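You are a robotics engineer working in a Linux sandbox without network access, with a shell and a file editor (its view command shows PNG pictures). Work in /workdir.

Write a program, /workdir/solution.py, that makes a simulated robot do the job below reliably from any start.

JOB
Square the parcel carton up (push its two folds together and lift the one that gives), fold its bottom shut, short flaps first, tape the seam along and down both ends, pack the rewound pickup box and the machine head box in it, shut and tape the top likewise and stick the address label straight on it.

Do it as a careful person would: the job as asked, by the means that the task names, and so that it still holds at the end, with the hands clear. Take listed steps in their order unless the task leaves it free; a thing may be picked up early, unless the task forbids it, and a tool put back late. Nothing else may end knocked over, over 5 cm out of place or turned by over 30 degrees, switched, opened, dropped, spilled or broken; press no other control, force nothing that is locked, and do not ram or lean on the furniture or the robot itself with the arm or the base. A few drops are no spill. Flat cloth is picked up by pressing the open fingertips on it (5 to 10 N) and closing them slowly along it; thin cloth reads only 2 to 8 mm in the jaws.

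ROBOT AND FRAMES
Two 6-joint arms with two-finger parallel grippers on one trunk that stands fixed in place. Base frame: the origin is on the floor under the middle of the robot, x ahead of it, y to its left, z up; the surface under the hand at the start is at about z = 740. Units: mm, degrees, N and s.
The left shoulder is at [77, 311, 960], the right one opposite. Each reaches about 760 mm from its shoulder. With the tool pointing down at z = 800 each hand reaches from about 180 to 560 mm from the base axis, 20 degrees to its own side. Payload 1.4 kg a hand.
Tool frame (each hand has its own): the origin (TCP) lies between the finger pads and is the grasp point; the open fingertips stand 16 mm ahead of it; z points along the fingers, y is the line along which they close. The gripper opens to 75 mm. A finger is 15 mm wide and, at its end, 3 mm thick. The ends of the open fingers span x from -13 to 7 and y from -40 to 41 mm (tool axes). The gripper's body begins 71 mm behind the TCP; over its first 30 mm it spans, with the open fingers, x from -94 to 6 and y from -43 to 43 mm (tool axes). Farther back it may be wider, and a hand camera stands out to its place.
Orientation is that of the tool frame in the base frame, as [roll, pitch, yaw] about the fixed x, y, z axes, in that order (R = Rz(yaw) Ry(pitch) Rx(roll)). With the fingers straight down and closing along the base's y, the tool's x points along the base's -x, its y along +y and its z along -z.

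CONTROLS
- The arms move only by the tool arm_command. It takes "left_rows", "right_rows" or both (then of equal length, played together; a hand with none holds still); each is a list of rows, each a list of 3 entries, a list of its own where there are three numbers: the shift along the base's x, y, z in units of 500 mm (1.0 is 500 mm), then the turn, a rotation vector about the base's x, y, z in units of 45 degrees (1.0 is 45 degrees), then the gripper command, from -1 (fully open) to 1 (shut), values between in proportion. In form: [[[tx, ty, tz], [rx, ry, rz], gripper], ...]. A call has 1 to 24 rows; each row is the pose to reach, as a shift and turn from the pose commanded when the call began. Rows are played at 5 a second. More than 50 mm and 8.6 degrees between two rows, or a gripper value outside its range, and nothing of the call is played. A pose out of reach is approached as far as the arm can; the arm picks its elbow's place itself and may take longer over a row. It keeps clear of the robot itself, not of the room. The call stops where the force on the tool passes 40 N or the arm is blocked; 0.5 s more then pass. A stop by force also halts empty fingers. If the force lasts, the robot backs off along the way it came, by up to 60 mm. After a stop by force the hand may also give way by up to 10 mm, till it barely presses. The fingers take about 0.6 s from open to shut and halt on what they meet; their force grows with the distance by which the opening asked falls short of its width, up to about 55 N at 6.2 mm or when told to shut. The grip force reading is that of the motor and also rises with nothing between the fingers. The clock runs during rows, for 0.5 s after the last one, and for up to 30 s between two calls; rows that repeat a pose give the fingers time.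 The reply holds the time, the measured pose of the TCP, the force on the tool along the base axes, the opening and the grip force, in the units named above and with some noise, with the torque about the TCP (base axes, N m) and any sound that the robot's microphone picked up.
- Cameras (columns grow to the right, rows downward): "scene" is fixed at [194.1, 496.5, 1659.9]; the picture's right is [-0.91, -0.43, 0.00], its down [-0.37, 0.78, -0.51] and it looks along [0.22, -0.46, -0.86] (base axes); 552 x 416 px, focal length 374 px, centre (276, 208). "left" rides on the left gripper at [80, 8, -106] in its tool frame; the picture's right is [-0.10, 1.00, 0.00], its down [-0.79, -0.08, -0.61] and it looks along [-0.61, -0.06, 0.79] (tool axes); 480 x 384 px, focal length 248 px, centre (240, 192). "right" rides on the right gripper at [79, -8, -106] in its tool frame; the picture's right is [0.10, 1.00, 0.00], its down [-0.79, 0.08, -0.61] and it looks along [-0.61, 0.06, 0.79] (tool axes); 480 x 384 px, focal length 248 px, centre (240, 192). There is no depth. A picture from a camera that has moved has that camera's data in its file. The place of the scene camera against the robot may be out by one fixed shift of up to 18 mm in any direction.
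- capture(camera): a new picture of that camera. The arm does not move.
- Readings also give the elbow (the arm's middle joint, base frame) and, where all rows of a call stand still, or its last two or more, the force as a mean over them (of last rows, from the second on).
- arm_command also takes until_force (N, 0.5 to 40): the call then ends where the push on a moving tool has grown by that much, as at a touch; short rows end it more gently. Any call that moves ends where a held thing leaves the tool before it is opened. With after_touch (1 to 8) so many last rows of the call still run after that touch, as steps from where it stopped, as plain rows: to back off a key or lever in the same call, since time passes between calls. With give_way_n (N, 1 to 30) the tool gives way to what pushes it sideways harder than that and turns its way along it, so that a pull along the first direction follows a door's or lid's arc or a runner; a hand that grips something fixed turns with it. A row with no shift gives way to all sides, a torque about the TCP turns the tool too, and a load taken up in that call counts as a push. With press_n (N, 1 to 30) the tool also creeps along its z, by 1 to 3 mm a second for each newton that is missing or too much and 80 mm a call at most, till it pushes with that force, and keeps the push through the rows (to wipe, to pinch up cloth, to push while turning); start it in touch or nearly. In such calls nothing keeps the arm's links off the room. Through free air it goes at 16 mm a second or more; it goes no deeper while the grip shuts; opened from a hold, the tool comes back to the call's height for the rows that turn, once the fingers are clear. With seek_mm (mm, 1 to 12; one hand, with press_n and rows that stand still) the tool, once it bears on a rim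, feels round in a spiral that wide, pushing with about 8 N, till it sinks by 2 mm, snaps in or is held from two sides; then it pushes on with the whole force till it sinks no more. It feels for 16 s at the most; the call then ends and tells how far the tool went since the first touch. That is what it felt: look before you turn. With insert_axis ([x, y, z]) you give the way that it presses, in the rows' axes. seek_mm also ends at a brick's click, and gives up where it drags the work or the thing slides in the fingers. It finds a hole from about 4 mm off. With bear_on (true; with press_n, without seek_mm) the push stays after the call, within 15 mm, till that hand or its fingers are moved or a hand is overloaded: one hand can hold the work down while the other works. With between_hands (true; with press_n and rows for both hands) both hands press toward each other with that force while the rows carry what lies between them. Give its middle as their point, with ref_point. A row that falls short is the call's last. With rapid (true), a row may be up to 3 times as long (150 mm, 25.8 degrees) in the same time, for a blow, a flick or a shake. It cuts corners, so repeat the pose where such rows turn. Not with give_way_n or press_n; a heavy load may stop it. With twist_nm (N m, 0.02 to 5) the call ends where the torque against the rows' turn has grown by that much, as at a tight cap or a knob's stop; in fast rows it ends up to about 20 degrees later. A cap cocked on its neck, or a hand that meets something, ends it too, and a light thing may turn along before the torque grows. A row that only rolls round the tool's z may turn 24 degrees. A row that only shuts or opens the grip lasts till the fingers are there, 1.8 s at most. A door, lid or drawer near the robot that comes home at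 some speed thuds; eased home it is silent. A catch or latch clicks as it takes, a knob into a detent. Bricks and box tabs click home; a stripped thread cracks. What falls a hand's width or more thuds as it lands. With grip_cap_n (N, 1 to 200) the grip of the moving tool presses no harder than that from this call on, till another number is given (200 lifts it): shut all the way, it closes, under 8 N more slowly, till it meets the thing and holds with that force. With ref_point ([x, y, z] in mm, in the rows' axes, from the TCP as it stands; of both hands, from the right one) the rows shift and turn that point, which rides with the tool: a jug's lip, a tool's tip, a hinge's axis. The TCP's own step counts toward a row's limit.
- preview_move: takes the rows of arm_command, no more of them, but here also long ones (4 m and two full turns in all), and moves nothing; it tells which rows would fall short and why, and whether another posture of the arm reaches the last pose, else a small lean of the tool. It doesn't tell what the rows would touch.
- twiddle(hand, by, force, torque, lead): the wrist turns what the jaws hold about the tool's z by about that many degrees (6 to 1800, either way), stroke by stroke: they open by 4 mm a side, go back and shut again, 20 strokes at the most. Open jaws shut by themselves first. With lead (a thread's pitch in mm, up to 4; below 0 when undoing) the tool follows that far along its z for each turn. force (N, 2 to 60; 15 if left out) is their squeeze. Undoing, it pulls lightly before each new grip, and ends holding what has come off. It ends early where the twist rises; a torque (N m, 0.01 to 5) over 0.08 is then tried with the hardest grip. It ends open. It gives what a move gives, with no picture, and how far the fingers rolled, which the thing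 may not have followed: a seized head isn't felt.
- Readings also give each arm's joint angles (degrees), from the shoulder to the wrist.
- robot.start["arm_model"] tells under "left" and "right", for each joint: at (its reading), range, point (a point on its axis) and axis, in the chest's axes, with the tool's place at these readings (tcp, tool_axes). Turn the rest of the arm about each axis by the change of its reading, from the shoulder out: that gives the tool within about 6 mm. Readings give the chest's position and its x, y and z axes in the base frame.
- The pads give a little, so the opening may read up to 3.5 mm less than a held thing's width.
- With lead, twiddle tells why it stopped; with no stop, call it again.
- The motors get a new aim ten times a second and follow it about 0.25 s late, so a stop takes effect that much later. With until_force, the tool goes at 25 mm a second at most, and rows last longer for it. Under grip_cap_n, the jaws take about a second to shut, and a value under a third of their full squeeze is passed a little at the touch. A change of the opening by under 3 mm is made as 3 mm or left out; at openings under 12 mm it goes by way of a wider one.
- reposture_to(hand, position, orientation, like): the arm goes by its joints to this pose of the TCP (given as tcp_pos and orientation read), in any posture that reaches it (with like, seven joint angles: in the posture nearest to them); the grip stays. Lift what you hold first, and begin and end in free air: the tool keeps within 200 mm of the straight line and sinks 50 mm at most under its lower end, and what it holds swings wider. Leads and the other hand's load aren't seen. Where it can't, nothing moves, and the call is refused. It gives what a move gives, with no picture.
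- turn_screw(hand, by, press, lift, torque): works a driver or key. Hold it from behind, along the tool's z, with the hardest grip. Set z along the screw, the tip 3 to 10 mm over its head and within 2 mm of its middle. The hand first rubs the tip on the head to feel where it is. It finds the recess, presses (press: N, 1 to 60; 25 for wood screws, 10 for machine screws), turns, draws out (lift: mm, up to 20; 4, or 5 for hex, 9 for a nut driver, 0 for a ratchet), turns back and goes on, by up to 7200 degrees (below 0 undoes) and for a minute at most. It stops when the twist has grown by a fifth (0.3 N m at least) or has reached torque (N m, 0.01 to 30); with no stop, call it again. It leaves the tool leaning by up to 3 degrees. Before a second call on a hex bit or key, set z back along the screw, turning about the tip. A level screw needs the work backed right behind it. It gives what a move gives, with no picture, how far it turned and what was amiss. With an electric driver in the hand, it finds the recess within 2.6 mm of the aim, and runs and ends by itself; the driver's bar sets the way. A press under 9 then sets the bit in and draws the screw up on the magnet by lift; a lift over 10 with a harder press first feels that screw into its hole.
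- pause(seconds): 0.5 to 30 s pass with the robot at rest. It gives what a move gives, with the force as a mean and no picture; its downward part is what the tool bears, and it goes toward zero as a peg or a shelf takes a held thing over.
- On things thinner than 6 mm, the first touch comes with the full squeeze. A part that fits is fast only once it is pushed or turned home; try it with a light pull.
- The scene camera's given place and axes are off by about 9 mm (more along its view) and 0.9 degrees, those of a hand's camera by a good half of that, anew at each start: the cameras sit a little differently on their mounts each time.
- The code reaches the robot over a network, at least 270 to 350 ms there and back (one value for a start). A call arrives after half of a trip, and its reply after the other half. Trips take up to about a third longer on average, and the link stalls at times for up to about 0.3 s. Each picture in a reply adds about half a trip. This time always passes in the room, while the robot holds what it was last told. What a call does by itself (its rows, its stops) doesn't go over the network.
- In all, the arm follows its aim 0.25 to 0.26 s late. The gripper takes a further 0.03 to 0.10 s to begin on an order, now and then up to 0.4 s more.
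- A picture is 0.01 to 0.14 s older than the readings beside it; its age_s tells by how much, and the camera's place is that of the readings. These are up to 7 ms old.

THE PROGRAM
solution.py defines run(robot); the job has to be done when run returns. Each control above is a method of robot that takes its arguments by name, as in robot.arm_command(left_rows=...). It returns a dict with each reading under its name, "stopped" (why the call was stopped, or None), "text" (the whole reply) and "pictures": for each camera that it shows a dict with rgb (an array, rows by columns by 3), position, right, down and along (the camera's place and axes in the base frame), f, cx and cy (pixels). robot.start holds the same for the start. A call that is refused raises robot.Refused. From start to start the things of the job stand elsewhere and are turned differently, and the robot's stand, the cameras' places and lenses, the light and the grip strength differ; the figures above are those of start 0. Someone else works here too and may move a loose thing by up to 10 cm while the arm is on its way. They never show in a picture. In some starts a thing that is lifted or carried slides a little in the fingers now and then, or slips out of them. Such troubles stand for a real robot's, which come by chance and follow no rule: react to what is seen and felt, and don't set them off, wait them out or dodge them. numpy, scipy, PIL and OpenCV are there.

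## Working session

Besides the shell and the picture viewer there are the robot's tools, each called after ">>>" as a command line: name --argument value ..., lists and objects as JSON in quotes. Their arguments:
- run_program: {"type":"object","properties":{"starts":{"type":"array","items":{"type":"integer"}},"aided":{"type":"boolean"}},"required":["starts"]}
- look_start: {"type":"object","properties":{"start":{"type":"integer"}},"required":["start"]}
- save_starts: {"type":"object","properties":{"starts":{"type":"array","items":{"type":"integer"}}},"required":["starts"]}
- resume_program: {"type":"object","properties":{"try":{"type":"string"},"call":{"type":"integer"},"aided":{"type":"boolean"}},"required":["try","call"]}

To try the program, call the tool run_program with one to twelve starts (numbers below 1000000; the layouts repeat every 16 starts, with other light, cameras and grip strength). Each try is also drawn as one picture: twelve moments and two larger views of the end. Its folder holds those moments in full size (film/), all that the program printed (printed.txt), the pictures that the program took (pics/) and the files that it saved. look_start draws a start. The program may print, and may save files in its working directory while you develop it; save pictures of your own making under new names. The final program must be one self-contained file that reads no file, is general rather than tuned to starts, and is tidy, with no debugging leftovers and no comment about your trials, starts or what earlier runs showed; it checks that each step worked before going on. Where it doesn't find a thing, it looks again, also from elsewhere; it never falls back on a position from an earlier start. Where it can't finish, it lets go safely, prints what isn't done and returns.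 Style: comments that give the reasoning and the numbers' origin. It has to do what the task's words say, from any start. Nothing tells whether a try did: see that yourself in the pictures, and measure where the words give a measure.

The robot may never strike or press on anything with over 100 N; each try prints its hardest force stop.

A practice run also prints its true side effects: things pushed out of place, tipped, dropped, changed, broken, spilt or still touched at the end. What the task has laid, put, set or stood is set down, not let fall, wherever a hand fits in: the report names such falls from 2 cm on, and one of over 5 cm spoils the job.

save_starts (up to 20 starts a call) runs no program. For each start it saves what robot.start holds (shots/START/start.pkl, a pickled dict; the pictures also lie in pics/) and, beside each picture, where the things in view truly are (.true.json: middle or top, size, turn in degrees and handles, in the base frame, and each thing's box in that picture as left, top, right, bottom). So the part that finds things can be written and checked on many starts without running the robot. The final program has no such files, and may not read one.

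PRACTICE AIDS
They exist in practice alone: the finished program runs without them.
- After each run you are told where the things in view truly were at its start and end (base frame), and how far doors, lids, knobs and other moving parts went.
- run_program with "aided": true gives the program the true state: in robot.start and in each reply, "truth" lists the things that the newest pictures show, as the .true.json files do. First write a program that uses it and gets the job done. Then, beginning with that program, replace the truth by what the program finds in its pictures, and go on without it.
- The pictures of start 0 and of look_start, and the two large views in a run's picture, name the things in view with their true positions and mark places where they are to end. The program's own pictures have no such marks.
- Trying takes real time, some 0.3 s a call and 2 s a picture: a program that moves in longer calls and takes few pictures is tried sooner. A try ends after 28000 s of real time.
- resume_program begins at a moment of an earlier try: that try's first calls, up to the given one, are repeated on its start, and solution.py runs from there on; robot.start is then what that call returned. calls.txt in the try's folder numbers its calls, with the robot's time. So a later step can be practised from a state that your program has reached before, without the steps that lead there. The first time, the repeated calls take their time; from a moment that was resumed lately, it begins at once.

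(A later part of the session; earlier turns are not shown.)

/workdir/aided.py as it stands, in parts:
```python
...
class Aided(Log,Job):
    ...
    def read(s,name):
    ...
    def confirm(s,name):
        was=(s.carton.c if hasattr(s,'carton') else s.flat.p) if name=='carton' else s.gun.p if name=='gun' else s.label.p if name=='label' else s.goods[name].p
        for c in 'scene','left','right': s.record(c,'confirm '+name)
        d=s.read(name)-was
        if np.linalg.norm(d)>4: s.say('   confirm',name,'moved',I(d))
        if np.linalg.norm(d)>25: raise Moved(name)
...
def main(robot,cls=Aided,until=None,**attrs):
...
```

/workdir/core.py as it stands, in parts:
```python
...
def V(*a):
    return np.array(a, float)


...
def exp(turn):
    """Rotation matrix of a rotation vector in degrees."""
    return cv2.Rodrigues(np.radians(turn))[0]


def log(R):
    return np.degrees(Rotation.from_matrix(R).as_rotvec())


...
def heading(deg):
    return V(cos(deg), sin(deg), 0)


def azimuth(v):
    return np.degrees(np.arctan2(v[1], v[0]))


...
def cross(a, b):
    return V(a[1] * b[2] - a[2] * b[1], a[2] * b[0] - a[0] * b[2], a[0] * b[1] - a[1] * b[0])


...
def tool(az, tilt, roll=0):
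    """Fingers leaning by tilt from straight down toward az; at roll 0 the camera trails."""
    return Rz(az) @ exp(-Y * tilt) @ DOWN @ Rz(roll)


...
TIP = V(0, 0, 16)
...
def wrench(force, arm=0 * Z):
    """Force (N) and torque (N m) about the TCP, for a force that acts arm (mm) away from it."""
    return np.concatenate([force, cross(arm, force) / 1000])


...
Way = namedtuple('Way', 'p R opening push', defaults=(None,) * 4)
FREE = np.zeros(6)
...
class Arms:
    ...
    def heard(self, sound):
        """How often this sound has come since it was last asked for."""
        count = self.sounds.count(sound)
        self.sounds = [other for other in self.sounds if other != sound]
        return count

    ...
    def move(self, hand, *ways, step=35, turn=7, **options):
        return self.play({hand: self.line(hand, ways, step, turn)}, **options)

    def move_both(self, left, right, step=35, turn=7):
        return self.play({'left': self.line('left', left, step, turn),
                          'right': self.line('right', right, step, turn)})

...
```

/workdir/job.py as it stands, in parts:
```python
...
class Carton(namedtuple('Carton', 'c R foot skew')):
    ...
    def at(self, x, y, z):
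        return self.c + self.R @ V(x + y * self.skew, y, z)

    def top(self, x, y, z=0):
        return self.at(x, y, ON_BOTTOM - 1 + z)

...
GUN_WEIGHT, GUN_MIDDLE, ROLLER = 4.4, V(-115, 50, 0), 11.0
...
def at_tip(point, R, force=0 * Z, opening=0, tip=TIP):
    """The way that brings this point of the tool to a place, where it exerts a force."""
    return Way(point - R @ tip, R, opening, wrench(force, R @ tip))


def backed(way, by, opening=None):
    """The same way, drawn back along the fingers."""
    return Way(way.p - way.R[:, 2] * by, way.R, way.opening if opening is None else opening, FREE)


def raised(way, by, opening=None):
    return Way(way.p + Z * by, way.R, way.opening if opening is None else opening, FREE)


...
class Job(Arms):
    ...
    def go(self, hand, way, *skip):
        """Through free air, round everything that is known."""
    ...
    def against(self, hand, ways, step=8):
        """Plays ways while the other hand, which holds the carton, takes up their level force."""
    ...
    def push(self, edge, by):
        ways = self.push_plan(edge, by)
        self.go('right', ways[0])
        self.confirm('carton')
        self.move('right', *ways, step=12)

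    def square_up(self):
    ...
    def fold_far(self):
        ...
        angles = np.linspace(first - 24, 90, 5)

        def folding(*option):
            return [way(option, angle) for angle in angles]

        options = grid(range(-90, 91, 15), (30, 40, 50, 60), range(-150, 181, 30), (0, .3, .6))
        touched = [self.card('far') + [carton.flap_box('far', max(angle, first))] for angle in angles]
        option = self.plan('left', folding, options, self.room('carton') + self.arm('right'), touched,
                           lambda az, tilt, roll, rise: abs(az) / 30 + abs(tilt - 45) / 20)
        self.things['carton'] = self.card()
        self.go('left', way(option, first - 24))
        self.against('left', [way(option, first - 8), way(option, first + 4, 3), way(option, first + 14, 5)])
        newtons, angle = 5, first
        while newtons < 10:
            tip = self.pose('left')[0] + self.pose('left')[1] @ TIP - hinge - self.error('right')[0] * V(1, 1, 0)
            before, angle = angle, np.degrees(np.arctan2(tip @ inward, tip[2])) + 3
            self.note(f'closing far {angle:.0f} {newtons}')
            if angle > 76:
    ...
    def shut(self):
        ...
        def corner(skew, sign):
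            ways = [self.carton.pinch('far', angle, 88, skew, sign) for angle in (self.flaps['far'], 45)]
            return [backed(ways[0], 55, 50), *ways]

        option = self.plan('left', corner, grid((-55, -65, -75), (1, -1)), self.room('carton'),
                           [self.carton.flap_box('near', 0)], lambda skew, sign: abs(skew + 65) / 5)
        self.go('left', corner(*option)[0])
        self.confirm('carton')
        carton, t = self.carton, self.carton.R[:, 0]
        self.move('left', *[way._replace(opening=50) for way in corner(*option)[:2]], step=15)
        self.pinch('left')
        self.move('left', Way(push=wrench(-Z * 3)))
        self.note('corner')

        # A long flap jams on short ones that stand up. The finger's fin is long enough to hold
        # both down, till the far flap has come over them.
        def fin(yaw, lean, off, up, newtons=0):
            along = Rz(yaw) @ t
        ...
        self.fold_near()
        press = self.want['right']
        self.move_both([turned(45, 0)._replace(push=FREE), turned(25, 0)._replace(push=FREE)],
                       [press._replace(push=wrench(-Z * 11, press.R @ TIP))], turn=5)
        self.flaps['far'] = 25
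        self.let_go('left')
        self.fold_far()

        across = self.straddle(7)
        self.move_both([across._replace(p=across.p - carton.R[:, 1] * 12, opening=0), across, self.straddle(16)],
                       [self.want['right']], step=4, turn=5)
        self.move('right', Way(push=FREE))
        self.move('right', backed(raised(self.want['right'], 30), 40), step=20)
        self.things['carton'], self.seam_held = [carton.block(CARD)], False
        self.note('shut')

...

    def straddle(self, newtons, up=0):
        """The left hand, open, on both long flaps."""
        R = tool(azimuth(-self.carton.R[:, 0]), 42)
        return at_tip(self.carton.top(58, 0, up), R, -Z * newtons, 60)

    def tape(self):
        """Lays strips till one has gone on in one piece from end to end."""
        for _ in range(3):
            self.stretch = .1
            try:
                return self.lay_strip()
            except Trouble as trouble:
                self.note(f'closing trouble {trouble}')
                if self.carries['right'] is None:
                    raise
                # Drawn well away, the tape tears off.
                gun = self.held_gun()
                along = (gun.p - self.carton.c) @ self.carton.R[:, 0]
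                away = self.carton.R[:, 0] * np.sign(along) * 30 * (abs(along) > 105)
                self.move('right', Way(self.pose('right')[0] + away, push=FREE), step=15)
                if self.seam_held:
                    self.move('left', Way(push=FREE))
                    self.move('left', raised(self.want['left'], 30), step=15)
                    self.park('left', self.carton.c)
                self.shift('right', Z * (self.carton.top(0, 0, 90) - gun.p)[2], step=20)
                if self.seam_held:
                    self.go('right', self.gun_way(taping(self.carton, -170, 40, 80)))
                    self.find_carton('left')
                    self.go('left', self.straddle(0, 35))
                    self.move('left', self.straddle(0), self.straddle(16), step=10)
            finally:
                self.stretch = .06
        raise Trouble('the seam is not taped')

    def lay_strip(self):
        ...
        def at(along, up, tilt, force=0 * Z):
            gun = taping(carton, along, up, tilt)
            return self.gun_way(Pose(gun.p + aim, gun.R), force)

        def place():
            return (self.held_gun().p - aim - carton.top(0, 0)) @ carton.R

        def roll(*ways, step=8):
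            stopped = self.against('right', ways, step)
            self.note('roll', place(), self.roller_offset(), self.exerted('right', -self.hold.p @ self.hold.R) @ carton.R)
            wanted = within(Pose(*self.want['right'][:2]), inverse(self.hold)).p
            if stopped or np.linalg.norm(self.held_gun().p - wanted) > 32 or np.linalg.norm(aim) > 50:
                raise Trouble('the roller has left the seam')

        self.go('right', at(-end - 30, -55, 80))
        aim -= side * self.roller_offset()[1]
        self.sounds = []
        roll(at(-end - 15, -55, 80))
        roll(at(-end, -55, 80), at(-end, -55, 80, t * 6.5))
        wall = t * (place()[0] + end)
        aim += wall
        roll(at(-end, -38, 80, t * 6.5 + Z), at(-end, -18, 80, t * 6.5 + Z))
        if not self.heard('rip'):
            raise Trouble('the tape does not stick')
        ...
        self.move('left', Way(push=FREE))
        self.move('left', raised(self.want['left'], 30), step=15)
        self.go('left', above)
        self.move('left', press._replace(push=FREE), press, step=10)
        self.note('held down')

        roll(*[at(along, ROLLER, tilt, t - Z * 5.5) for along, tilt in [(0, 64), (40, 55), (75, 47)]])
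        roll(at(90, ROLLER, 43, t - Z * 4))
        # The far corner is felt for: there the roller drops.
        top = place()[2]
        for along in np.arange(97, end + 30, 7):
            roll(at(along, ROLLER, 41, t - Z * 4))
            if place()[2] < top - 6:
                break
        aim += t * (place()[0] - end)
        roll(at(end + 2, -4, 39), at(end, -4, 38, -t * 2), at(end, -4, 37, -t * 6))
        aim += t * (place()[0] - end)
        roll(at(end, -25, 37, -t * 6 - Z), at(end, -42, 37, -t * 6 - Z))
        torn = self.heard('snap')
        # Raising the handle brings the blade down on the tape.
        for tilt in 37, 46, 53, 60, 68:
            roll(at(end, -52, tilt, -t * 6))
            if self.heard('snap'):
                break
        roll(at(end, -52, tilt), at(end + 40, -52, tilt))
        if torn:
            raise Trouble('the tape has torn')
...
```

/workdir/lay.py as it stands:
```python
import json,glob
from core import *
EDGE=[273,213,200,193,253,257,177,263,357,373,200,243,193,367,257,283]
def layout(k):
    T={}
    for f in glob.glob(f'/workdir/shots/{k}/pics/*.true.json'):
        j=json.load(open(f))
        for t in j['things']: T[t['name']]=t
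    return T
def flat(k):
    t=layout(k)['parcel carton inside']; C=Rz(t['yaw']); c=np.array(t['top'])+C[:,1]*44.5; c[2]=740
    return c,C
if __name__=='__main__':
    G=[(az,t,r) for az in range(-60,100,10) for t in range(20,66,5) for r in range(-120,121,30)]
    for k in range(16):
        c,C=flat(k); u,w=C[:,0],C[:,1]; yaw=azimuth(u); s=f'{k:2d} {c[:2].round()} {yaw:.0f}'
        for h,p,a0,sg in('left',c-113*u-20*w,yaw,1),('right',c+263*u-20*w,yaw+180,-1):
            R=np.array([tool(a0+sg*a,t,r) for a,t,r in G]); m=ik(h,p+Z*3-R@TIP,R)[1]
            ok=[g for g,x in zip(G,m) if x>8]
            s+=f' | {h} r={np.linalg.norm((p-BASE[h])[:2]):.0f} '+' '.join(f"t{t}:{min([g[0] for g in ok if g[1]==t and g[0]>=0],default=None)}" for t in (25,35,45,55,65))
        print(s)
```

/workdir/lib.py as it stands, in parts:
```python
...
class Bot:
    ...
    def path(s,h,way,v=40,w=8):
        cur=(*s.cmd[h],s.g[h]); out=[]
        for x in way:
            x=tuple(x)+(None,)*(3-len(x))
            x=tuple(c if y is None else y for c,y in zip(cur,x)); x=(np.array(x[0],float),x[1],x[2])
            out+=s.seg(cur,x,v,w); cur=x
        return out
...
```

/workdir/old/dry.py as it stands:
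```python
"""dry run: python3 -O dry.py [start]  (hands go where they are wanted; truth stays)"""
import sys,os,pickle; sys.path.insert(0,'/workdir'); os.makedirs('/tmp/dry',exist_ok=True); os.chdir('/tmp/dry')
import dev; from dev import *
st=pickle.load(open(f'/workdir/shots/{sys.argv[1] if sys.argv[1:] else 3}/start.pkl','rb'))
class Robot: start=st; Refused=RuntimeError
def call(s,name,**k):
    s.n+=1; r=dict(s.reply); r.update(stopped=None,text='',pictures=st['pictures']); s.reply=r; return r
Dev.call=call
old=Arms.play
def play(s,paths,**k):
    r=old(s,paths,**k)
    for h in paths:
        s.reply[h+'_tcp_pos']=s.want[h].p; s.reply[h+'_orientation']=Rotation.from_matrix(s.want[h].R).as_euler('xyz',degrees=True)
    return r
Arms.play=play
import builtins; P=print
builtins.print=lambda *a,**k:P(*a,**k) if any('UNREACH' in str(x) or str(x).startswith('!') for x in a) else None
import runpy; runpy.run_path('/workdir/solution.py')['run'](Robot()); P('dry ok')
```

```bash
cd /workdir; cat aided.py; cat show.sh st.sh
```

```text
"""dev: the job with the truth in place of the eyes; logs, checkpoints, recorded pictures"""
import os, pickle, glob, time, json, traceback, re
from job import *
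import lay
np.set_printoptions(precision=0, suppress=True, linewidth=220)
def I(v): return '['+' '.join(f'{x:.0f}' for x in v)+']'
KNOWN='/workdir/known'
class Log:
    quick=False; said={}; n=0; clock=0; quiet=(); cams=('scene',); step=''
    def call(s,name,**k):
        s.n+=1; r=super().call(name,**k); s.clock=r.get('time',s.clock)
        for t in r.get('truth') or []: s.truth[t['name']]=t; s.seen[t['name']]=s.n
        if name=='arm_command':
            x=[l for l in r['text'].split('\n') if not l.startswith(('left_','right_','chest','time','left joints','right joints'))]
            if len(x)==1 and set(re.findall(r'\w+',x[0]))=={'heard','rip'}: s.rip=True
            elif x or r['stopped']: s.say(f'  #{s.n} !',r['stopped'] or '',' '.join(x)[:200])
        return r
    def say(s,*a):
        with open('log.txt','a') as f: print(*a,file=f)
    def record(s,cam,tag):
        r=s.call('capture',camera=cam); pic=r['pictures'][cam]
        d=dict(pic=pic,cam=cam,tag=tag,step=s.step,n=s.n,pose={h:s.pose(h) for h in HANDS},opening={h:s.opening(h) for h in HANDS},truth=r.get('truth'),
               state={k:v for k,v in s.__dict__.items() if k in('carton','flaps','shear','gun','hold','goods','label','flat','spot','carries','things','seam')})
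        os.makedirs('rec',exist_ok=True); pickle.dump(d,open(f'rec/{s.n:04d}.pkl','wb')); return pic
    def brief(s):
        T=s.truth; t=T.get('parcel carton',{})
        a=' '.join(f"{n[14]}{n.split()[3][0].upper()}={x['now']:.0f}" for n,x in sorted(T.items()) if n.startswith('parcel carton ') and 'now' in x and not n.endswith(('back wall','right wall')) and abs(x['now'])>2.5)
        i=T.get('parcel carton inside',{})
        a+=' RIP'*s.__dict__.pop('rip',False)
        return f"{a} in{I(i.get('top',[]))} y{i.get('yaw',0):.0f} t{t.get('tilt',0):.0f}"
    def note(s,tag,*more):
        for c in s.extra.get(tag.split()[0],s.cams): s.record(c,tag)
        s.say(f"#{s.n} t{s.reply['time']:.0f} {tag}",*[I(m) if isinstance(m,np.ndarray) else m for m in more],*[f"{h[0]}:e{I(s.error(h)[0])}F{I(s.exerted(h))}o{s.opening(h):.0f}" for h in HANDS if s.want[h] is not s.said.get(h) and tag!='roll'],'|',s.brief()); s.said=dict(s.want)
        end='bottom' if s.step[-1]=='1' else 'top'; F=[t['now'] for n,t in s.truth.items() if n.endswith(end+' flap') and s.seen.get(n,0)>s.n-3] if s.step[:4]=='shut' else []
        if tag=='shut' and min(F+[90])<75 or tag=='flattened' and max(F+[0])<60: raise Trouble('flaps')
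    def planned(s,hand,path,option,score):
        s.say('   plan',hand,path.__name__,tuple(x if isinstance(x,str) else int(x) for x in option),round(score)); super().planned(hand,path,option,score)
    extra={'closing':(),'landing':(),'roll':(),'over':('scene','left','right'),'peeled':('scene','left','right'),'laid':('scene','left','right'),'gun':('scene','right'),'shut':('scene','left')}
    def save(s):
        d=dict(s.__dict__); d.pop('robot'); d['reply']={k:v for k,v in s.reply.items() if k!='pictures'}
        pickle.dump(d,open(f"ck_{s.step.replace(' ','_')}_{s.n}_t{s.clock:.2f}.pkl",'wb'))
class Aided(Log,Job):
    def __init__(s,robot):
        s.truth={}; s.seen={}; s.k=int(os.getcwd().split('start')[-1])%16
        if os.path.exists(f'{KNOWN}/{s.k}.json'): s.truth.update(json.load(open(f'{KNOWN}/{s.k}.json')))
        for t in robot.start.get('truth') or []: s.truth[t['name']]=t
        super().__init__(robot)
    def glance(s,hand,target,tag,dist=340):
        o,K=V(80,8*(1 if hand=='left' else -1),-106),frame(V(-.61,-.06*(1 if hand=='left' else -1),.79),V(-.1*(1 if hand=='left' else -1),1,0))@exp(X*14)
        az=azimuth(target-BASE[hand])
        def viewing(el,d,roll):
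            v=heading(az)*cos(el)-Z*sin(el); R=frame(v,heading(az-90))@Rz(roll)@K.T
            return [Way(target-v*d-R@o,R,75)]
        op=s.plan(hand,viewing,grid((80,70,60,50,40),(dist,dist-40),range(0,360,15)),s.room()+s.arm(OTHER[hand]),cost=lambda el,d,roll:(80-el)/5+(dist-d)/20)
        s.go(hand,viewing(*op)[0]); s.record(hand,tag)
    def peek(s,hand,target,az,tag):
        o,K=V(80,8*(1 if hand=='left' else -1),-106),frame(V(-.61,-.06*(1 if hand=='left' else -1),.79),V(-.1*(1 if hand=='left' else -1),1,0))@exp(X*14)
        def viewing(el,d,roll,da):
            v=heading(az+da)*cos(el)-Z*sin(el); R=frame(v,heading(az+da-90))@Rz(roll)@K.T
            return [Way(target-v*d-R@o,R,75)]
        op=s.plan(hand,viewing,grid((10,20,30,40,50,60),(180,220,260),range(0,360,30),range(-60,61,20)),s.room()+s.arm(OTHER[hand]),cost=lambda el,d,roll,da:el/10+abs(da)/10)
        s.go(hand,viewing(*op)[0]); s.record(hand,tag)
    def ends(s):
        c=s.carton; az=azimuth(c.R[:,0]); s.peek('left',c.top(113,0,-25),az+180,'left end'); s.peek('right',c.top(-113,0,-25),az,'right end')
    def survey(s):
        pts=[V(x,y,760) for x in(300,450,600) for y in range(-550,400,100)]
        for h in HANDS: s.park(h,*pts)
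        s.record('scene','survey'); s.edge=lay.EDGE[s.k]; s.read('carton'); m=s.flat.p+s.flat.R[:,0]*75
        g=s.truth.get('red tape gun')
        if not s.quick or not g or 'address label' not in s.truth:
            s.glance('right',np.array(g['centre'],float) if g else V(m[0],m[1]-350,769),'gun'); s.glance('right',m,'flat',380)
            s.glance('left',(np.array(s.truth['rewound pickup box']['centre'])+s.truth['address label']['centre'])/2,'board')
        for n in('gun','label',*GOODS): s.read(n)
        T=s.truth; B=lambda t:[Box(np.array(t['centre'],float),Rz(t['yaw']),t['size'])]
        s.things['feeder']=[Box(s.label.p+s.label.R[:,0]*26-Z*38,s.label.R,(118,120,75))]
        s.things['board']=B(T['olive work board']) if 'olive work board' in T else [Box(V(*(s.things['feeder'][0].c*.42+sum(g.p for g in s.goods.values())*.29)[:2],746),s.label.R,(320,200,12))]
        t=T.get('carton leaflet',{'centre':[s.edge+525,s.flat.p[1]-90],'yaw':-90}); n=heading(t['yaw']+90)
        s.things['leaflet']=[Box(V(*t['centre'][:2],872)-n*28,frame(unit(n*96+Z*265),heading(t['yaw'])),(420,44,282))]
        s.things['cloth']=[Box(V(T['red tape gun']['centre'][0]+10,T['red tape gun']['centre'][1]-250,760),np.eye(3),(170,170,40))]
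        for h,P in (('right',[(470,-300,820),(340,-230,900),(450,-40,820)]),('left',[(370,-90,820),(520,40,900),(420,230,890)])):
            if s.quick: break
            for p in P: s.show_fingers(h,V(*p)); s.record('scene','fingers '+h); s.record(h,'fingers '+h)
            s.park(h,*pts)
        os.makedirs(KNOWN,exist_ok=True)
        if not os.path.exists(f'{KNOWN}/{s.k}.json'): json.dump(T,open(f'{KNOWN}/{s.k}.json','w'))
    def read(s,name):
        T=s.truth
        if name=='carton':
            t=T['parcel carton inside']; top=np.array(t['top'],float)
            if not hasattr(s,'carton'):
                R=Rz(t['yaw']); s.flat=Pose(V(*(top+R[:,1]*44.5)[:2],TABLE),R); s.angle=sorted((s.seen.get(n,0),T[n]['now'] if 'back' not in n else 180-T[n]['now']) for n in T if n.endswith('wall') and 'now' in T[n])[-1][1]
                s.things['carton']=tube(s.flat,s.angle); return s.flat.p
            c=s.carton; az=azimuth(c.R[:,0]); R=Rz(wrap(t['yaw']-az,180))@c.R
            m=top+R[:,2]*44.5*(-1 if c.foot==ON_FLAPS else 1); m[2]=c.c[2]
            W=sorted((s.seen.get(n,0),T[n]['now'] if 'back' not in n else 180-T[n]['now']) for n in T if n.endswith('wall') and 'now' in T[n]); s.shear=W[-1][1]
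            m=m-R[:,0]*76.75*cos(s.shear); s.carton=Carton(m,R,c.foot,cos(s.shear)*(1 if c.foot==ON_FLAPS else -1)); return m
        if name=='gun':
            g=T['red tape gun']; G=Rz(g['yaw']); s.gun=Pose(V(*(np.array(g['centre'])+G@V(142,-51.5,0))[:2],769),G); s.things['gun']=gun_boxes(s.gun); return s.gun.p
        if name=='label':
            t=T['address label']; s.label=Pose(np.array(t['centre'],float),Rz(t['yaw']+90)); return s.label.p
        t=T[name]; old=s.goods.get(name); yaw=t['yaw'] if old is None else azimuth(old.R[:,0])+wrap(t['yaw']-azimuth(old.R[:,0]),180)
        s.goods[name]=Pose(V(*t['centre'][:2],t['foot_top_z'][1]),Rz(yaw)); s.things[name]=[box_of(name,s.goods[name])]; return s.goods[name].p
    def confirm(s,name):
        was=(s.carton.c if hasattr(s,'carton') else s.flat.p) if name=='carton' else s.gun.p if name=='gun' else s.label.p if name=='label' else s.goods[name].p
        for c in 'scene','left','right': s.record(c,'confirm '+name)
        d=s.read(name)-was
        if np.linalg.norm(d)>4: s.say('   confirm',name,'moved',I(d))
        if np.linalg.norm(d)>25: raise Moved(name)
    def true_roller(s):
        g=s.truth['red tape gun']; c=np.array(g['centre'],float); d=np.array(g['handles'][0])-c; G=s.held_gun().R
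        a=unit(G@V(-89,-17,0)); G=exp(np.degrees(cross(a,unit(d))))@G
        return c+G@V(142,-51.5,0)
    def roller_offset(s):
        for c in 'left','scene': s.record(c,'align')
        s.read('carton'); return (s.true_roller()-s.carton.top(0,0))@s.carton.R
    def find_flat(s):
        for h in HANDS: s.park(h,*[s.flat.p+s.flat.R@V(x,y,0) for x in(-113,75,263) for y in(-126,126)])
        s.record('scene','flat'); was=s.flat
        if s.seen.get('parcel carton inside')!=s.n: s.glance('right',s.flat.p+Z*60,'find',380)
        s.read('carton'); s.say('   flat',I(s.flat.p),'off',I(s.flat.p-was.p),round(azimuth(s.flat.R[:,0])),'angle',round(s.angle))
    def find_carton(s,*hands):
        for h in hands or HANDS: s.park(h,s.carton.c,*[s.carton.at(x,y,50) for x in(-100,100) for y in(-70,70)])
        s.record('scene','find'); was=s.carton
        if s.seen.get('parcel carton inside')!=s.n: s.glance(hands[0] if hands else 'right',s.carton.c,'find',380)
        s.read('carton'); s.things['carton']=grown([s.carton.block(CARD if s.step in('find3','find3b','find7','tape1','tape2') else FLAP)],5)
        s.say('   found',I(s.carton.c),'az',round(azimuth(s.carton.R[:,0])),'off',I(s.carton.c-was.c),'shear',s.shear,s.brief())
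        if s.shear<40: raise Trouble('flat')
def main(robot,cls=Aided,until=None,**attrs):
    b=cls(robot) if robot.start.get('time',1)<.01 else cls.__new__(cls); first=None; t0=time.time()
    if robot.start.get('time',1)>=.01:
        k=os.getcwd().split('_')[-1]; T=robot.start['time']; f=min(sorted(glob.glob(f"/workdir/runs/*_{k}/ck_*.pkl"),key=os.path.getmtime)[::-1],key=lambda f:round(abs(float(f.split('_t')[-1][:-4])-T),2))
        Carton.__new__.__defaults__=(0.,); b.__dict__.update(pickle.load(open(f,'rb'))); b.robot=robot; b.__dict__.setdefault('sounds',[]); first=b.step; b.say('resumed',f)
    b.__dict__.update(attrs)
    try:
        for name,step in b.steps():
            if first and name!=first: continue
            first=None; b.step=name; b.save(); b.say(f"== {name} call {b.n} t{b.reply['time']:.0f} real {time.time()-t0:.0f}")
            if name==until: break
            for _ in range(3):
                try: step(); break
                except Moved as e: b.say('   MOVED',e)
    except Exception:
        b.say(traceback.format_exc()[-700:]); print('failed in',b.step)
    return b
#!/bin/bash
# show.sh run [from-step] : log without plans of parking
for d in /workdir/runs/$1*; do echo "#### $d"; if [ -n "$2" ]; then sed -n "/== $2/,\$p" $d/log.txt; else cat $d/log.txt; fi | grep -v -e 'parking' -e 'viewing' -e "heard: rip$" | cut -c1-${W:-190}; done
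#!/bin/bash
# st.sh run : one line per start
for d in $(ls -d /workdir/runs/$1* | sort -V); do echo "${d##*_} $(grep '^==' $d/log.txt | tail -1 | cut -c4-) | $(grep -E 'angle' $d/log.txt | sed 's/.*angle//' | tr -d '\n') | $(grep -c '!' $d/log.txt)! $(tail -2 $d/log.txt | tr '\n' ' ' | cut -c1-120)"; done
```

```bash
cd /workdir; ./show.sh 086_start15 shut1 | head -70; ./show.sh 083_start15 shut1 | head -50
```

```text
#### /workdir/runs/086_start15
== shut1 call 176 t330 real 42
   plan left corner (-75, 1) 25
#186 t344 corner l:e[-1 0 -1]F[0 -1 -3]o2 r:e[-1 0 -0]F[0 0 0]o75 | bB=-6 lB=68 lW=87 rB=70 in[378 -119 915] y-53 t93
   plan right flattening (-12, 5, 8) 8
#190 t354 flattened r:e[-2 -2 -2]F[-0 1 -3]o0 | bB=-9 lB=97 lW=87 rB=103 in[376 -119 911] y-54 t90
#194 t361 latched l:e[2 1 4]F[1 -1 -3]o2 r:e[-0 -0 -3]F[0 -1 1]o0 | bB=44 lB=84 lW=87 rB=89 in[376 -122 911] y-54 t90
   plan right folding (8, 0, -18, -40) 10
#198 t375 folding 60 r:e[-7 -6 2]F[1 0 -6]o0 | bB=45 fB=56 lB=88 lW=89 rB=87 in[379 -125 911] y-55 t90
#200 t379 folding 28 r:e[1 0 1]F[0 0 -1]o0 | bB=44 bT=4 fB=27 lB=86 lW=90 rB=87 in[383 -124 911] y-54 t90
#202 t382 folding 54 r:e[-0 1 2]F[2 1 -4]o0 | bB=45 bT=3 fB=51 lB=87 lW=90 rB=87 in[382 -125 911] y-54 t90
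#204 t385 folded near r:e[3 2 4]F[1 0 -7]o0 | bB=45 bT=3 fB=90 lB=90 lW=90 rB=90 in[382 -126 911] y-54 t90
   plan left folding (45, 50, -90, 0) 25
#213 t410 closing far 44 5 l:e[-1 0 -3]F[-3 -2 -2]o0 r:e[3 3 4]F[4 2 -12]o0 | bB=43 fB=90 lB=90 lW=90 rB=90 in[381 -126 911] y-54 t90
#214 t412 closing far 65 5 l:e[2 3 -1]F[-2 -3 -5]o0 | bB=65 fB=90 fT=3 lB=90 lW=90 rB=90 in[381 -127 911] y-54 t90
#215 t414 closing far 84 5 l:e[3 4 0]F[-2 -2 -6]o0 | bB=85 fB=90 fT=3 lB=90 lW=90 rB=90 in[381 -127 911] y-54 t90
#217 t415 folded far l:e[3 4 2]F[-1 -3 -7]o0 | bB=89 fB=90 fT=3 lB=90 lW=90 rB=90 in[381 -127 911] y-54 t90
#222 t424 shut l:e[12 10 8]F[0 -3 -11]o60 r:e[1 -4 0]F[-0 1 -0]o0 | bB=90 fB=83 fT=7 lB=90 lW=92 rB=90 in[365 -143 912] y-61 t89
== take1 call 222 t424 real 217
#233 t445 gun taken r:e[0 2 -2]F[-1 -0 1]o22 | bB=90 fB=83 fT=7 lB=90 lW=92 rB=90 in[364 -143 912] y-61 t89
== tape1 call 233 t445 real 258
#240 t460 roll [-143 -4 -52] [-125 -6 -53] [0 1 0] | bB=90 fB=83 fT=7 lB=90 lW=92 rB=90 in[364 -143 912] y-61 t89
#243 t463 roll [-132 -2 -52] [-125 -2 -52] [7 0 -0] | bB=90 fB=83 fT=7 lB=90 lW=92 rB=90 in[364 -144 912] y-61 t89
#246 t466 roll [-124 1 -16] [-125 4 -16] [6 -1 -0] | bB=90 fB=83 fT=7 lB=90 lW=92 rB=90 RIP in[364 -144 912] y-61 t89
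#249 t469 roll [-122 -8 9] [-118 -4 7] [3 1 1] | bB=90 fB=83 fT=7 lB=90 lW=92 rB=90 in[364 -144 912] y-61 t89
#252 t472 roll [-118 -7 21] [-113 -5 19] [1 -0 -1] | bB=90 fB=83 fT=7 lB=90 lW=92 rB=90 in[364 -144 912] y-61 t89
#255 t474 roll [-103 -9 20] [-94 -5 22] [0 -0 -2] | bB=90 fB=83 fT=7 lB=90 lW=92 rB=90 in[364 -144 912] y-61 t89
#258 t477 roll [-100 -5 15] [-89 -2 18] [0 -0 -7] | bB=90 bT=-4 fB=83 fT=7 lB=90 lW=92 rB=90 in[365 -147 911] y-61 t90
#261 t481 roll [-38 -2 12] [-24 10 18] [1 -0 -6] | bB=90 bT=-4 fB=83 fT=7 lB=90 lW=92 rB=90 in[365 -147 911] y-61 t90
#261 t481 closing trouble the tape does not stick | bB=90 bT=-4 fB=83 fT=7 lB=90 lW=92 rB=90 in[365 -147 911] y-61 t90
  #263 !  heard: snap
#270 t497 roll [-141 -3 -53] [-134 -1 -55] [0 0 0] | bB=90 bT=-4 fB=83 fT=7 lB=90 lW=92 rB=90 in[365 -147 911] y-61 t90
#273 t500 roll [-125 -3 -52] [-125 -1 -52] [6 -0 -1] | bB=90 bT=-4 fB=83 fT=7 lB=90 lW=92 rB=90 RIP in[364 -147 911] y-61 t90
#276 t503 roll [-125 -7 -12] [-123 -4 -12] [6 1 1] | bB=90 bT=-4 fB=83 fT=7 lB=90 lW=92 rB=90 RIP in[364 -147 911] y-61 t90
#279 t506 roll [-122 -9 9] [-119 -8 9] [3 1 1] | bB=90 bT=-4 fB=83 fT=7 lB=90 lW=92 rB=90 in[363 -146 911] y-61 t90
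#282 t509 roll [-110 -10 23] [-106 -9 21] [1 -0 -2] | bB=90 bT=-4 fB=83 fT=7 lB=90 lW=92 rB=90 in[363 -146 911] y-61 t89
#285 t511 roll [-100 1 10] [-94 2 10] [0 -0 -7] | bB=90 bT=-4 fB=90 fT=7 lB=90 lW=92 rB=90 RIP in[364 -147 911] y-61 t90
#288 t516 roll [-33 -1 12] [-31 -2 10] [0 -1 -6] | bB=90 bT=-4 fB=90 fT=7 lB=90 lW=92 rB=90 RIP in[364 -147 911] y-61 t90
   plan left pressing (80, 60, -105, 65, -30) 15
#294 t530 held down l:e[0 1 3]F[0 -1 -17]o0 | bB=90 fB=90 fT=7 lB=90 lW=92 rB=90 in[369 -144 911] y-61 t90
#298 t538 roll [78 -2 13] [79 3 9] [1 -0 -6] | bB=90 fB=90 fT=7 lB=90 lW=92 rB=90 RIP in[370 -144 911] y-61 t90
#301 t540 roll [93 -2 13] [93 1 9] [1 0 -5] | bB=90 fB=90 fT=7 lB=90 lW=92 rB=90 RIP in[370 -144 911] y-61 t90
#304 t543 roll [98 -1 13] [97 2 9] [1 0 -5] | bB=90 fB=90 fT=7 lB=90 lW=92 rB=90 in[370 -144 911] y-61 t90
#307 t545 roll [106 -2 13] [105 2 9] [1 1 -5] | bB=90 fB=90 fT=7 lB=90 lW=92 rB=90 in[370 -144 911] y-61 t90
#310 t547 roll [138 -4 -10] [140 0 -16] [-0 -1 -1] | bB=90 fB=90 fT=7 lB=90 lW=92 rB=90 in[370 -144 911] y-61 t90
#310 t547 closing trouble the roller has left the seam | bB=90 fB=90 fT=7 lB=90 lW=92 rB=90 in[370 -144 911] y-61 t90
  #316 !  heard: snap
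   found [370 -142 866] az 119 off [1 -0 0] shear 91.8 bB=90 fB=90 fT=7 lB=90 lW=92 rB=90 in[371 -144 911] y-61 t90
#330 t590 roll [-141 -2 -53] [-131 -2 -54] [0 1 0] | bB=90 fB=90 fT=7 lB=90 lW=92 rB=90 in[372 -145 911] y-61 t90
#333 t593 roll [-126 -3 -53] [-124 -1 -54] [6 0 0] | bB=90 fB=90 fT=7 lB=90 lW=92 rB=90 in[372 -145 911] y-61 t90
#336 t596 roll [-125 -6 -14] [-124 -6 -15] [6 1 1] | bB=90 fB=90 fT=7 lB=90 lW=92 rB=90 RIP in[372 -145 911] y-61 t90
#339 t599 roll [-108 -13 12] [-95 -14 11] [2 1 0] | bB=90 fB=90 fT=7 lB=90 lW=92 rB=90 in[372 -145 911] y-61 t90
#342 t602 roll [-95 -3 11] [-88 -6 11] [-0 0 -6] | bB=90 fB=90 fT=7 lB=90 lW=92 rB=90 RIP in[372 -145 911] y-61 t90
#345 t606 roll [-36 -3 12] [-34 -3 10] [1 1 -5] | bB=90 fB=90 fT=7 lB=90 lW=92 rB=90 RIP in[372 -145 911] y-61 t90
   plan left pressing (80, 60, -105, 65, -30) 10
#352 t622 held down l:e[0 1 2]F[0 -2 -17]o0 | bB=90 fB=90 fT=7 lB=90 lW=92 rB=90 in[372 -145 911] y-61 t90
#356 t630 roll [79 -4 12] [78 -6 9] [1 1 -5] | bB=90 fB=90 fT=7 lB=90 lW=92 rB=90 RIP in[372 -144 911] y-61 t90
#359 t632 roll [94 -2 13] [94 -6 9] [0 -0 -5] | bB=90 fB=90 fT=7 lB=90 lW=92 rB=90 RIP in[372 -144 911] y-61 t90
#362 t635 roll [100 -1 12] [100 -6 8] [1 -0 -4] | bB=90 fB=90 fT=7 lB=90 lW=92 rB=90 in[372 -144 911] y-61 t90
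#365 t637 roll [106 -1 13] [107 -6 8] [1 0 -5] | bB=90 fB=90 fT=7 lB=90 lW=92 rB=90 in[372 -144 911] y-61 t90
#368 t639 roll [130 -4 -1] [141 -10 -16] [0 0 -3] | bB=90 fB=90 fT=7 lB=90 lW=92 rB=90 in[372 -144 911] y-61 t90
  #369 !  heard: rip, snap
#371 t643 roll [63 20 35] [58 3 31] [0 2 -0] | bB=90 fB=90 fT=7 lB=90 lT=3 lW=92 rB=90 in[356 -139 915] y-61 t88
#371 t643 closing trouble the roller has left the seam | bB=90 fB=90 fT=7 lB=90 lT=3 lW=92 rB=90 in[356 -139 915] y-61 t88
   found [368 -144 866] az 119 off [13 -7 0] shear 91.8 bB=90 fB=90 fT=7 lB=90 lW=92 rB=90 in[369 -146 911] y-61 t90
Traceback (most recent call last):
  File "/workdir/aided.py", line 140, in main
    try: step(); break
         ~~~~^^
  File "/workdir/job.py", line 954, in tape
#### /workdir/runs/083_start15
== shut1 call 159 t303 real 0
   plan left corner (-75, 1) 25
#168 t315 corner l:e[-0 1 -2]F[-0 -0 -3]o2 r:e[-0 0 -0]F[0 0 0]o75 | bB=-6 lB=68 lW=87 rB=70 in[374 -119 916] y-61 t94
   plan right flattening (-12, 0, 8) 8
#172 t326 flattened r:e[-1 -1 -0]F[-0 1 -3]o0 | bB=-9 bT=6 lB=97 lW=87 rB=103 in[374 -120 912] y-61 t91
#176 t333 latched l:e[2 2 5]F[2 -2 -4]o2 r:e[1 1 -4]F[-0 -2 1]o0 | bB=43 bT=3 lB=84 lW=87 rB=89 in[371 -121 911] y-62 t90
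   plan right folding (8, 0, 0, -30) 6
#180 t347 folding 60 r:e[-10 -6 4]F[1 1 -6]o0 | bB=44 bT=3 fB=54 lB=88 lW=89 rB=87 in[373 -125 911] y-63 t90
#182 t351 folding 28 r:e[-1 0 -1]F[0 0 0]o0 | bB=44 bT=3 fB=26 lB=86 lW=90 rB=87 in[382 -122 911] y-60 t90
#184 t354 folding 54 r:e[0 2 2]F[2 1 -4]o0 | bB=44 bT=3 fB=49 lB=87 lW=90 rB=87 in[380 -124 911] y-61 t90
#186 t357 folded near r:e[5 3 4]F[0 -0 -6]o0 | bB=44 bT=3 fB=90 fT=3 lB=90 lW=90 rB=90 in[380 -125 911] y-61 t90
   plan left folding (45, 50, -150, 0) 26
#195 t382 closing far 46 5 l:e[-1 1 -4]F[-4 -2 -2]o0 r:e[4 2 3]F[4 1 -11]o0 | bB=44 bT=3 fB=90 fT=3 lB=90 lW=90 rB=90 in[379 -126 911] y-61 t90
#196 t384 closing far 67 5 l:e[3 2 -1]F[-3 -2 -4]o0 | bB=65 bT=3 fB=90 fT=4 lB=90 lW=90 rB=90 in[378 -126 911] y-61 t90
#197 t386 closing far 81 5 l:e[4 2 6]F[-2 -2 -7]o0 | bB=81 bT=3 fB=90 fT=4 lB=90 lW=90 rB=90 in[378 -126 911] y-61 t90
#199 t387 folded far l:e[5 2 3]F[-2 -1 -7]o0 | bB=90 bT=3 fB=90 fT=4 lB=90 lW=90 rB=90 in[378 -126 911] y-61 t90
#205 t399 shut l:e[7 -4 9]F[-0 0 -8]o60 r:e[-1 1 -2]F[-0 -0 1]o0 | bB=90 fB=90 fT=4 lB=90 lW=90 rB=90 in[378 -126 911] y-61 t90
== tape1 call 205 t399 real 252
#215 t418 gun taken r:e[1 2 -2]F[-1 -1 0]o22 | bB=90 fB=90 fT=4 lB=90 lW=90 rB=90 in[378 -126 911] y-61 t90
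#224 t434 roll [-142 -3 -53] [-134 1 -53] [0 0 0] | bB=90 fB=90 fT=4 lB=90 lW=90 rB=90 in[378 -126 911] y-61 t90
#227 t437 roll [-117 -3 -53] [-127 -3 -53] [4 -0 -1] | bB=90 fB=88 fT=4 lB=90 lW=89 rB=90 in[367 -117 915] y-61 t88
#230 t440 roll [-114 -4 -11] [-126 -9 -12] [4 1 1] | bB=90 fB=88 fT=4 lB=90 lW=89 rB=90 RIP in[362 -109 914] y-62 t88
#233 t443 roll [-114 -10 11] [-110 -7 9] [1 1 1] | bB=90 fB=90 fT=4 lB=90 lW=89 rB=90 in[373 -115 911] y-62 t90
#236 t446 roll [-101 -3 12] [-98 -0 11] [-0 0 -2] | bB=90 fB=90 fT=4 lB=90 lW=89 rB=90 in[373 -115 911] y-62 t90
  #237 !  heard: snap, rip
#239 t448 roll [-103 -1 10] [-98 -1 11] [-1 0 -5] | bB=90 fB=90 fT=4 lB=90 lW=89 rB=90 in[373 -115 911] y-62 t90
  #240 !  heard: rip, rip
#242 t452 roll [-33 -1 12] [-40 2 11] [0 -1 -6] | bB=90 fB=90 fT=4 lB=90 lW=89 rB=90 in[373 -115 911] y-62 t90
   plan left pressing (80, 55, -120, 50, -120) 4
#251 t475 held down l:e[-0 1 -1]F[0 -1 -11]o0 | bB=90 fB=90 fT=4 lB=90 lW=89 rB=90 in[373 -115 911] y-62 t90
#254 t478 roll [7 -4 12] [-1 -3 10] [1 0 -5] | bB=90 fB=90 fT=4 lB=90 lW=89 rB=90 RIP in[373 -115 911] y-62 t90
#257 t481 roll [45 -3 12] [38 -1 10] [0 -0 -6] | bB=90 fB=90 fT=4 lB=90 lW=89 rB=90 RIP in[373 -115 911] y-62 t90
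#260 t485 roll [79 -3 12] [71 -1 10] [1 0 -5] | bB=90 fB=90 fT=4 lB=90 lW=89 rB=90 RIP in[373 -115 911] y-62 t90
#263 t488 roll [102 -2 13] [93 -1 9] [1 1 -5] | bB=90 fB=90 fT=4 lB=90 lW=89 rB=90 RIP in[373 -115 911] y-62 t90
#266 t491 roll [133 -3 -1] [127 -2 -7] [-1 0 -1] | bB=90 fB=90 fT=4 lB=90 lW=89 rB=90 RIP in[373 -115 911] y-62 t90
#269 t494 roll [122 -1 -0] [127 -7 -6] [-5 1 -1] | bB=90 fB=90 fT=4 lB=90 lW=89 rB=90 RIP in[381 -118 911] y-57 t90
#272 t497 roll [127 -3 -30] [128 -9 -34] [-8 -2 -6] | bB=90 fB=90 fT=4 lB=90 lW=89 rB=90 in[382 -118 911] y-57 t90
#275 t500 roll [125 -0 -49] [127 -5 -54] [-5 0 -1] | bB=90 fB=90 fT=4 lB=90 lW=89 rB=90 in[382 -118 911] y-57 t90
  #276 !  heard: snap
#278 t502 roll [127 -2 -48] [130 -7 -54] [-5 -0 -1] | bB=90 fB=90 fT=4 lB=90 lW=89 rB=90 in[382 -118 911] y-57 t90
#281 t506 roll [163 -0 -48] [159 -6 -55] [0 -0 -0] | bB=90 fB=90 fT=4 lB=90 lW=89 rB=90 in[382 -118 911] y-57 t90
#288 t522 taped l:e[0 -2 0]F[0 0 -0]o74 r:e[3 2 2]F[-2 -1 0]o22 | bB=90 fB=90 fT=4 lB=90 lW=89 rB=90 in[382 -118 911] y-57 t90
== gun1 call 288 t522 real 636
#297 t544 gun put r:e[1 3 -5]F[-1 -0 1]o60 | bB=90 fB=90 fT=4 lB=90 lW=89 rB=90 in[382 -118 911] y-57 t90
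== find3 call 297 t544 real 698
   found [383 -119 866] az 123 off [0 0 0] shear 88.9 bB=90 fB=90 fT=4 lB=90 lW=89 rB=90 in[382 -118 911] y-57 t90
== swing call 303 t556 real 714
   plan right swinging (0, 30, -90) 49
== find3b call 308 t571 real 737
```

```bash
cd /workdir; cp job.py old/job13a.py; python3 - <<'E'
s=open('job.py').read()
old=s[s.index("        across = self.straddle(7)\n"):s.index("        self.move('right', Way(push=FREE))\n        self.move('right', backed(raised(self.want['right'], 30), 40), step=20)")]
new='''        # A finger that slid over the seam would catch on the near flap's edge, so it comes down from above.
        self.move_both([self.straddle(6, 0, 18, opening) for opening in (0, 14, 22, 30, 38, 44, 50, 50)]
                       + [self.straddle(7), self.straddle(16)], [self.want['right']], step=4, turn=5)
'''
s=s.replace(old,new)
old=s[s.index("    def straddle(self"):s.index("    def tape(self)")]
new='''    def straddle(self, newtons, up=0, lean=0, opening=50):
        """The left hand, open, on both long flaps; when it leans, on the far one alone."""
        R = exp(self.carton.R[:, 0] * lean) @ tool(azimuth(-self.carton.R[:, 0]), 42)
        tip = V(0, -opening / 2 * np.sign(R[:, 1] @ self.carton.R[:, 1]), 16)
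        way = at_tip(self.carton.top(60, -21, up), R, -Z * newtons, opening, tip)
        return way if lean else way._replace(push=wrench(-Z * newtons, R @ TIP))

'''
s=s.replace(old,new)
s=s.replace('''                           lambda az, tilt, roll, rise: abs(az) / 30 + abs(tilt - 45) / 20)
''','''                           lambda *option: np.linalg.norm(log(way(option, 90).R @ self.straddle(0, 0, 18).R.T)) / 20)
''')
old=s[s.index("        # The far corner is felt for"):s.index("        torn = self.heard('snap')")]
new='''        # The far corner is felt for: there the roller drops, on an arc about the wrist. Pressed to
        # the wall before it touches, it would swing back up on that arc.
        aim += Z * (place()[2] - ROLLER)
        for along in np.arange(97, end + 30, 6):
            roll(*[at(along, ROLLER, 41, t - Z * 4)] * 2, astray=55)
            if place()[2] < ROLLER - 6:
                break
        aim += t * (along - 2 - (end - ROLLER))
        roll(at(end + 10, -13, 39), at(end - 2, -13, 38))
        for newtons in 1.5, 3, 6:
            roll(at(end - 2 * (newtons < 2), -13, 37, -t * newtons))
            aim += t * (place()[0] - end) - Z * max(place()[2] + 13, 0)
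        roll(at(end, -28, 37, -t * 6 - Z), at(end, -42, 37, -t * 6 - Z))
'''
s=s.replace(old,new)
s=s.replace("def roll(*ways, step=8):\n            stopped = self.against('right', ways, step)","def roll(*ways, astray=32):\n            stopped = self.against('right', ways)")
s=s.replace("- wanted) > 32 or","- wanted) > astray or")
s=s.replace("        self.go('right', at(-end - 30, -55, 80))\n        aim -= side","        self.go('right', at(-end - 30, -55, 80))\n        aim -= side")
s=s.replace('''        carton, t = self.carton, self.carton.R[:, 0]
        side, end = cross(Z, t)''','''        self.confirm('carton')
        carton, t = self.carton, self.carton.R[:, 0]
        side, end = cross(Z, t)''')
open('job.py','w').write(s)
E
python3 - <<'E'
import sys; sys.path.insert(0,'/workdir')
from job import *
t=heading(120); R=exp(t*18)@tool(azimuth(-t),42); y=cross(Z,t)
print(R[:,1]@y, R[2,1])
E
cat > solution.py <<'E'
import sys,os; sys.path.insert(0,'/workdir')
from aided import *
def run(robot): main(robot,until='gun1',quick=True)
E
cat dry.sh; cat dry.py
```

```text
-0.9510565162951533 -0.3090169943749474
#!/bin/bash
# dry.sh layouts... (UNTIL=step)
echo "$@" | xargs -n1 -P2 python3 /workdir/dry.py
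for k in "$@"; do echo -n "## $k: "; grep -v '^==' /tmp/dry/start$k/log.txt | grep -v -E '^ *(File|~|\^|try|self|raise|return|\(|Trace)' | tr '\n' ';' | sed -e 's/   plan //g' -e 's/, /,/g' -e 's/right /R /g' -e 's/left /L /g' -e 's/  UNREACHABLE [^;]*;/U;/g' | cut -c1-${W:-900}; echo; done
"""dry run: python3 dry.py layout...  (hands go where they are wanted; things are where they are expected)"""
import sys,os,pickle; sys.path.insert(0,'/workdir')
from aided import *
class Dry(Aided):
    def call(s,name,**k):
        s.n+=1; r=dict(s.reply); r.update(stopped=None,text='',time=r['time']+.9+.2*len(k.get('left_rows',k.get('right_rows',[])))); s.reply=r; return r
    def record(s,*a): pass
    def note(s,tag,*a):
        if tag=='landing':
            p=s.want['right'].p.copy(); p[2]=max(p[2],s.carton.foot+TABLE+106); s.reply['right_tcp_pos']=p; s.want['right']=s.want['right']._replace(p=p)
    def save(s): pass
    def push_open(s,above):
        for h in HANDS:
            def pushing(*o): return fold_path(s.flat,h,2,*o)
            path,options,cost=pushing,grid(range(12, 41, 4), range(-18, 19, 6), (-30, -15, 0, 15)),functools.partial(fold_cost,h); sc=int(os.environ.get('SC',14)); os.environ['SC']='99'; s.plan(h,path,options,s.room('carton','board'),s.things['board'],cost); os.environ['SC']=str(sc)
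        s.flat,s.angle=Pose(s.flat.p-s.flat.R[:,0]*10,s.flat.R),87
    def reaches(s,*a): return True
    def confirm(s,n): pass
    def roller_offset(s): return V(0,0,0)
    def find_flat(s): s.things['carton']=tube(s.flat,s.angle); s.angle>12 or s.say('   drawn to',I(s.flat.p[:2]))
    def find_carton(s):
        for h in HANDS: s.park(h,s.carton.c,*[s.carton.at(x,y,50) for x in(-100,100) for y in(-70,70)])
        s.things['carton']=grown([s.carton.block(CARD if s.step in('find3','find3b','find7') else FLAP)],5)
    def play(s,paths,**k):
        for h,rows in paths.items():
            rows=list(itertools.accumulate(rows,fill,initial=s.want[h]))[1:]
            q,m,_=ik(h,np.array([w.p for w in rows]),np.array([w.R for w in rows]))
            if m.min()<3: s.say('  UNREACHABLE',h,m.argmin(),len(m),I(q[m.argmin()]),m.min().round())
        super().play(paths,**k)
        for h in paths:
            s.reply[h+'_tcp_pos']=s.want[h].p; s.reply[h+'_orientation']=Rotation.from_matrix(s.want[h].R).as_euler('xyz',degrees=True); s.reply[h+'_opening']=s.want[h].opening or 2
    def planned(s,hand,path,option,score):
        if path.__name__ not in('parking','viewing') and score<int(os.environ.get('SC',14)): s.say('   plan',hand,path.__name__,tuple(x if isinstance(x,str) else int(x) for x in option),round(score))
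    def survey(s):
        T=s.truth; T.update(lay.layout(s.k)); c,C=lay.flat(s.k)
        T.setdefault('red tape gun',dict(centre=[lay.EDGE[s.k]+220,c[1]-390,769],yaw=-5))
        global KNOWN
        import aided; aided.KNOWN='/tmp/dry/known'; super().survey(); aided.KNOWN='/workdir/known'
def setup(k,root='dry'):
    d=f'/tmp/{root}/start{k}'; os.makedirs(d,exist_ok=True); os.chdir(d); open('log.txt','w')
    class Robot: start=pickle.load(open(f'/workdir/shots/{k}/start.pkl','rb')); Refused=RuntimeError
    return Robot()
def surveyed(k):
    b=Dry(setup(k,'dry2')); b.glance=lambda *a,**k:None; b.park=lambda *a:None; b.show_fingers=lambda *a:None; b.survey(); del b.park; b.choose_spot(); return b
if __name__=='__main__':
    for k in map(int,sys.argv[1:]): main(setup(k),Dry,until=os.environ.get('UNTIL'))
```

>>> resume_program --try "runs/086_start15" --call 176 --aided true

```text
start 15: the program ran to its end; ended at 424 s after 45 calls; force stops 0; side effects: parcel back bottom is still touched; parcel front bottom is still touched; picture: runs/087_start15/film.png
truly, at the start (base frame, mm): parcel carton middle [468.0, -90.0, 742.0], turned -68.0 degrees; rewound pickup box middle [516.0, 191.0, 772.0], turned 80.0 degrees; parcel carton inside top [427.0, -107.0, 818.0], turned -68.0 degrees; machine head box middle [604.0, 175.0, 769.0], turned 80.0 degrees; address label middle [588.0, 335.0, 827.0], turned -10.0 degrees; parcel carton left bottom flap middle [376.0, -89.0, 748.0], turned to 0.0 degrees (shut 90.0, open 0.0); parcel carton front bottom flap middle [386.0, -123.0, 742.0], turned to 0.0 degrees (shut 90.0, open 0.0); parcel carton left wall middle [455.0, -57.0, 748.0], turned to 2.0 degrees (shut 90.0, open 0.0);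 parcel carton back bottom flap middle [442.0, -262.0, 751.0], turned to 0.0 degrees (shut 90.0, open 0.0); parcel carton left top flap middle [533.0, -25.0, 748.0], turned to 0.0 degrees (shut 90.0, open 0.0); parcel carton front top flap middle [550.0, -57.0, 742.0], turned to 0.0 degrees (shut 90.0, open 0.0); parcel carton back wall middle [524.0, -229.0, 751.0], turned to 178.0 degrees (shut 90.0, open 0.0); label feeder middle [593.0, 361.0, 789.0], turned -10.0 degrees; parcel carton back top flap middle [606.0, -195.0, 751.0], turned to 0.0 degrees (shut 90.0, open 0.0)
truly, at the end (base frame, mm): parcel carton middle [314.0, -182.0, 866.0], turned -52.0 degrees; rewound pickup box middle [516.0, 191.0, 772.0], turned 80.0 degrees; parcel carton inside top [375.0, -135.0, 911.0], turned -52.0 degrees; machine head box middle [604.0, 175.0, 769.0], turned 80.0 degrees; address label middle [588.0, 335.0, 827.0], turned -10.0 degrees; parcel carton left bottom flap middle [331.0, -78.0, 914.0], turned to 88.9 degrees (shut 90.0, open 0.0); parcel carton front bottom flap middle [343.0, -160.0, 930.0], turned to 70.2 degrees (shut 90.0, open 0.0); parcel carton left wall middle [308.0, -48.0, 866.0], turned to 88.5 degrees (shut 90.0, open 0.0); parcel carton right bottom flap middle [422.0, -194.0, 914.0], turned to 89.3 degrees (shut 90.0, open 0.0); parcel carton back bottom flap middle [408.0, -114.0, 924.0], turned to 80.0 degrees (shut 90.0, open 0.0); parcel carton back wall middle [438.0, -91.0, 867.0], turned to 91.5 degrees (shut 90.0, open 0.0); parcel carton right wall middle [445.0, -225.0, 866.0], turned to 88.5 degrees (shut 90.0, open 0.0); parcel carton left top flap middle [308.0, -48.0, 781.0], turned to 0.1 degrees (shut 90.0, open 0.0);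 parcel carton front top flap middle [317.0, -180.0, 778.0], turned to 4.3 degrees (shut 90.0, open 0.0); parcel carton back top flap middle [438.0, -91.0, 778.0], turned to 0.0 degrees (shut 90.0, open 0.0); red tape gun middle [429.0, -572.0, 769.0], turned 49.0 degrees
truly, parts that move: parcel carton left bottom flap turns from 90 (shut) to 0 (open) degrees: 0 at the start, 0 to 97.2 on the way, 88.9 at the end; parcel carton front bottom flap turns from 90 (shut) to 0 (open) degrees: 0 at the start, -1.4 to 90.3 on the way, 70.2 at the end; parcel carton left wall turns from 90 (shut) to 0 (open) degrees: 2 at the start, 2 to 90 on the way, 88.5 at the end; parcel carton back bottom flap turns from 90 (shut) to 0 (open) degrees: 0 at the start, -9.2 to 90.3 on the way, 80 at the end; parcel carton left top flap turns from 90 (shut) to 0 (open) degrees: 0 at the start, 0 to 0.1 on the way, 0.1 at the end; parcel carton front top flap turns from 90 (shut) to 0 (open) degrees: 0 at the start, 0 to 4.3 on the way, 4.3 at the end; parcel carton back wall turns from 90 (shut) to 0 (open) degrees: 178 at the start, 90 to 178 on the way, 91.5 at the end; parcel carton back top flap turns from 90 (shut) to 0 (open) degrees: 0 at the start, 0 to 3.9 on the way, 0 at the end
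failed in shut1
```

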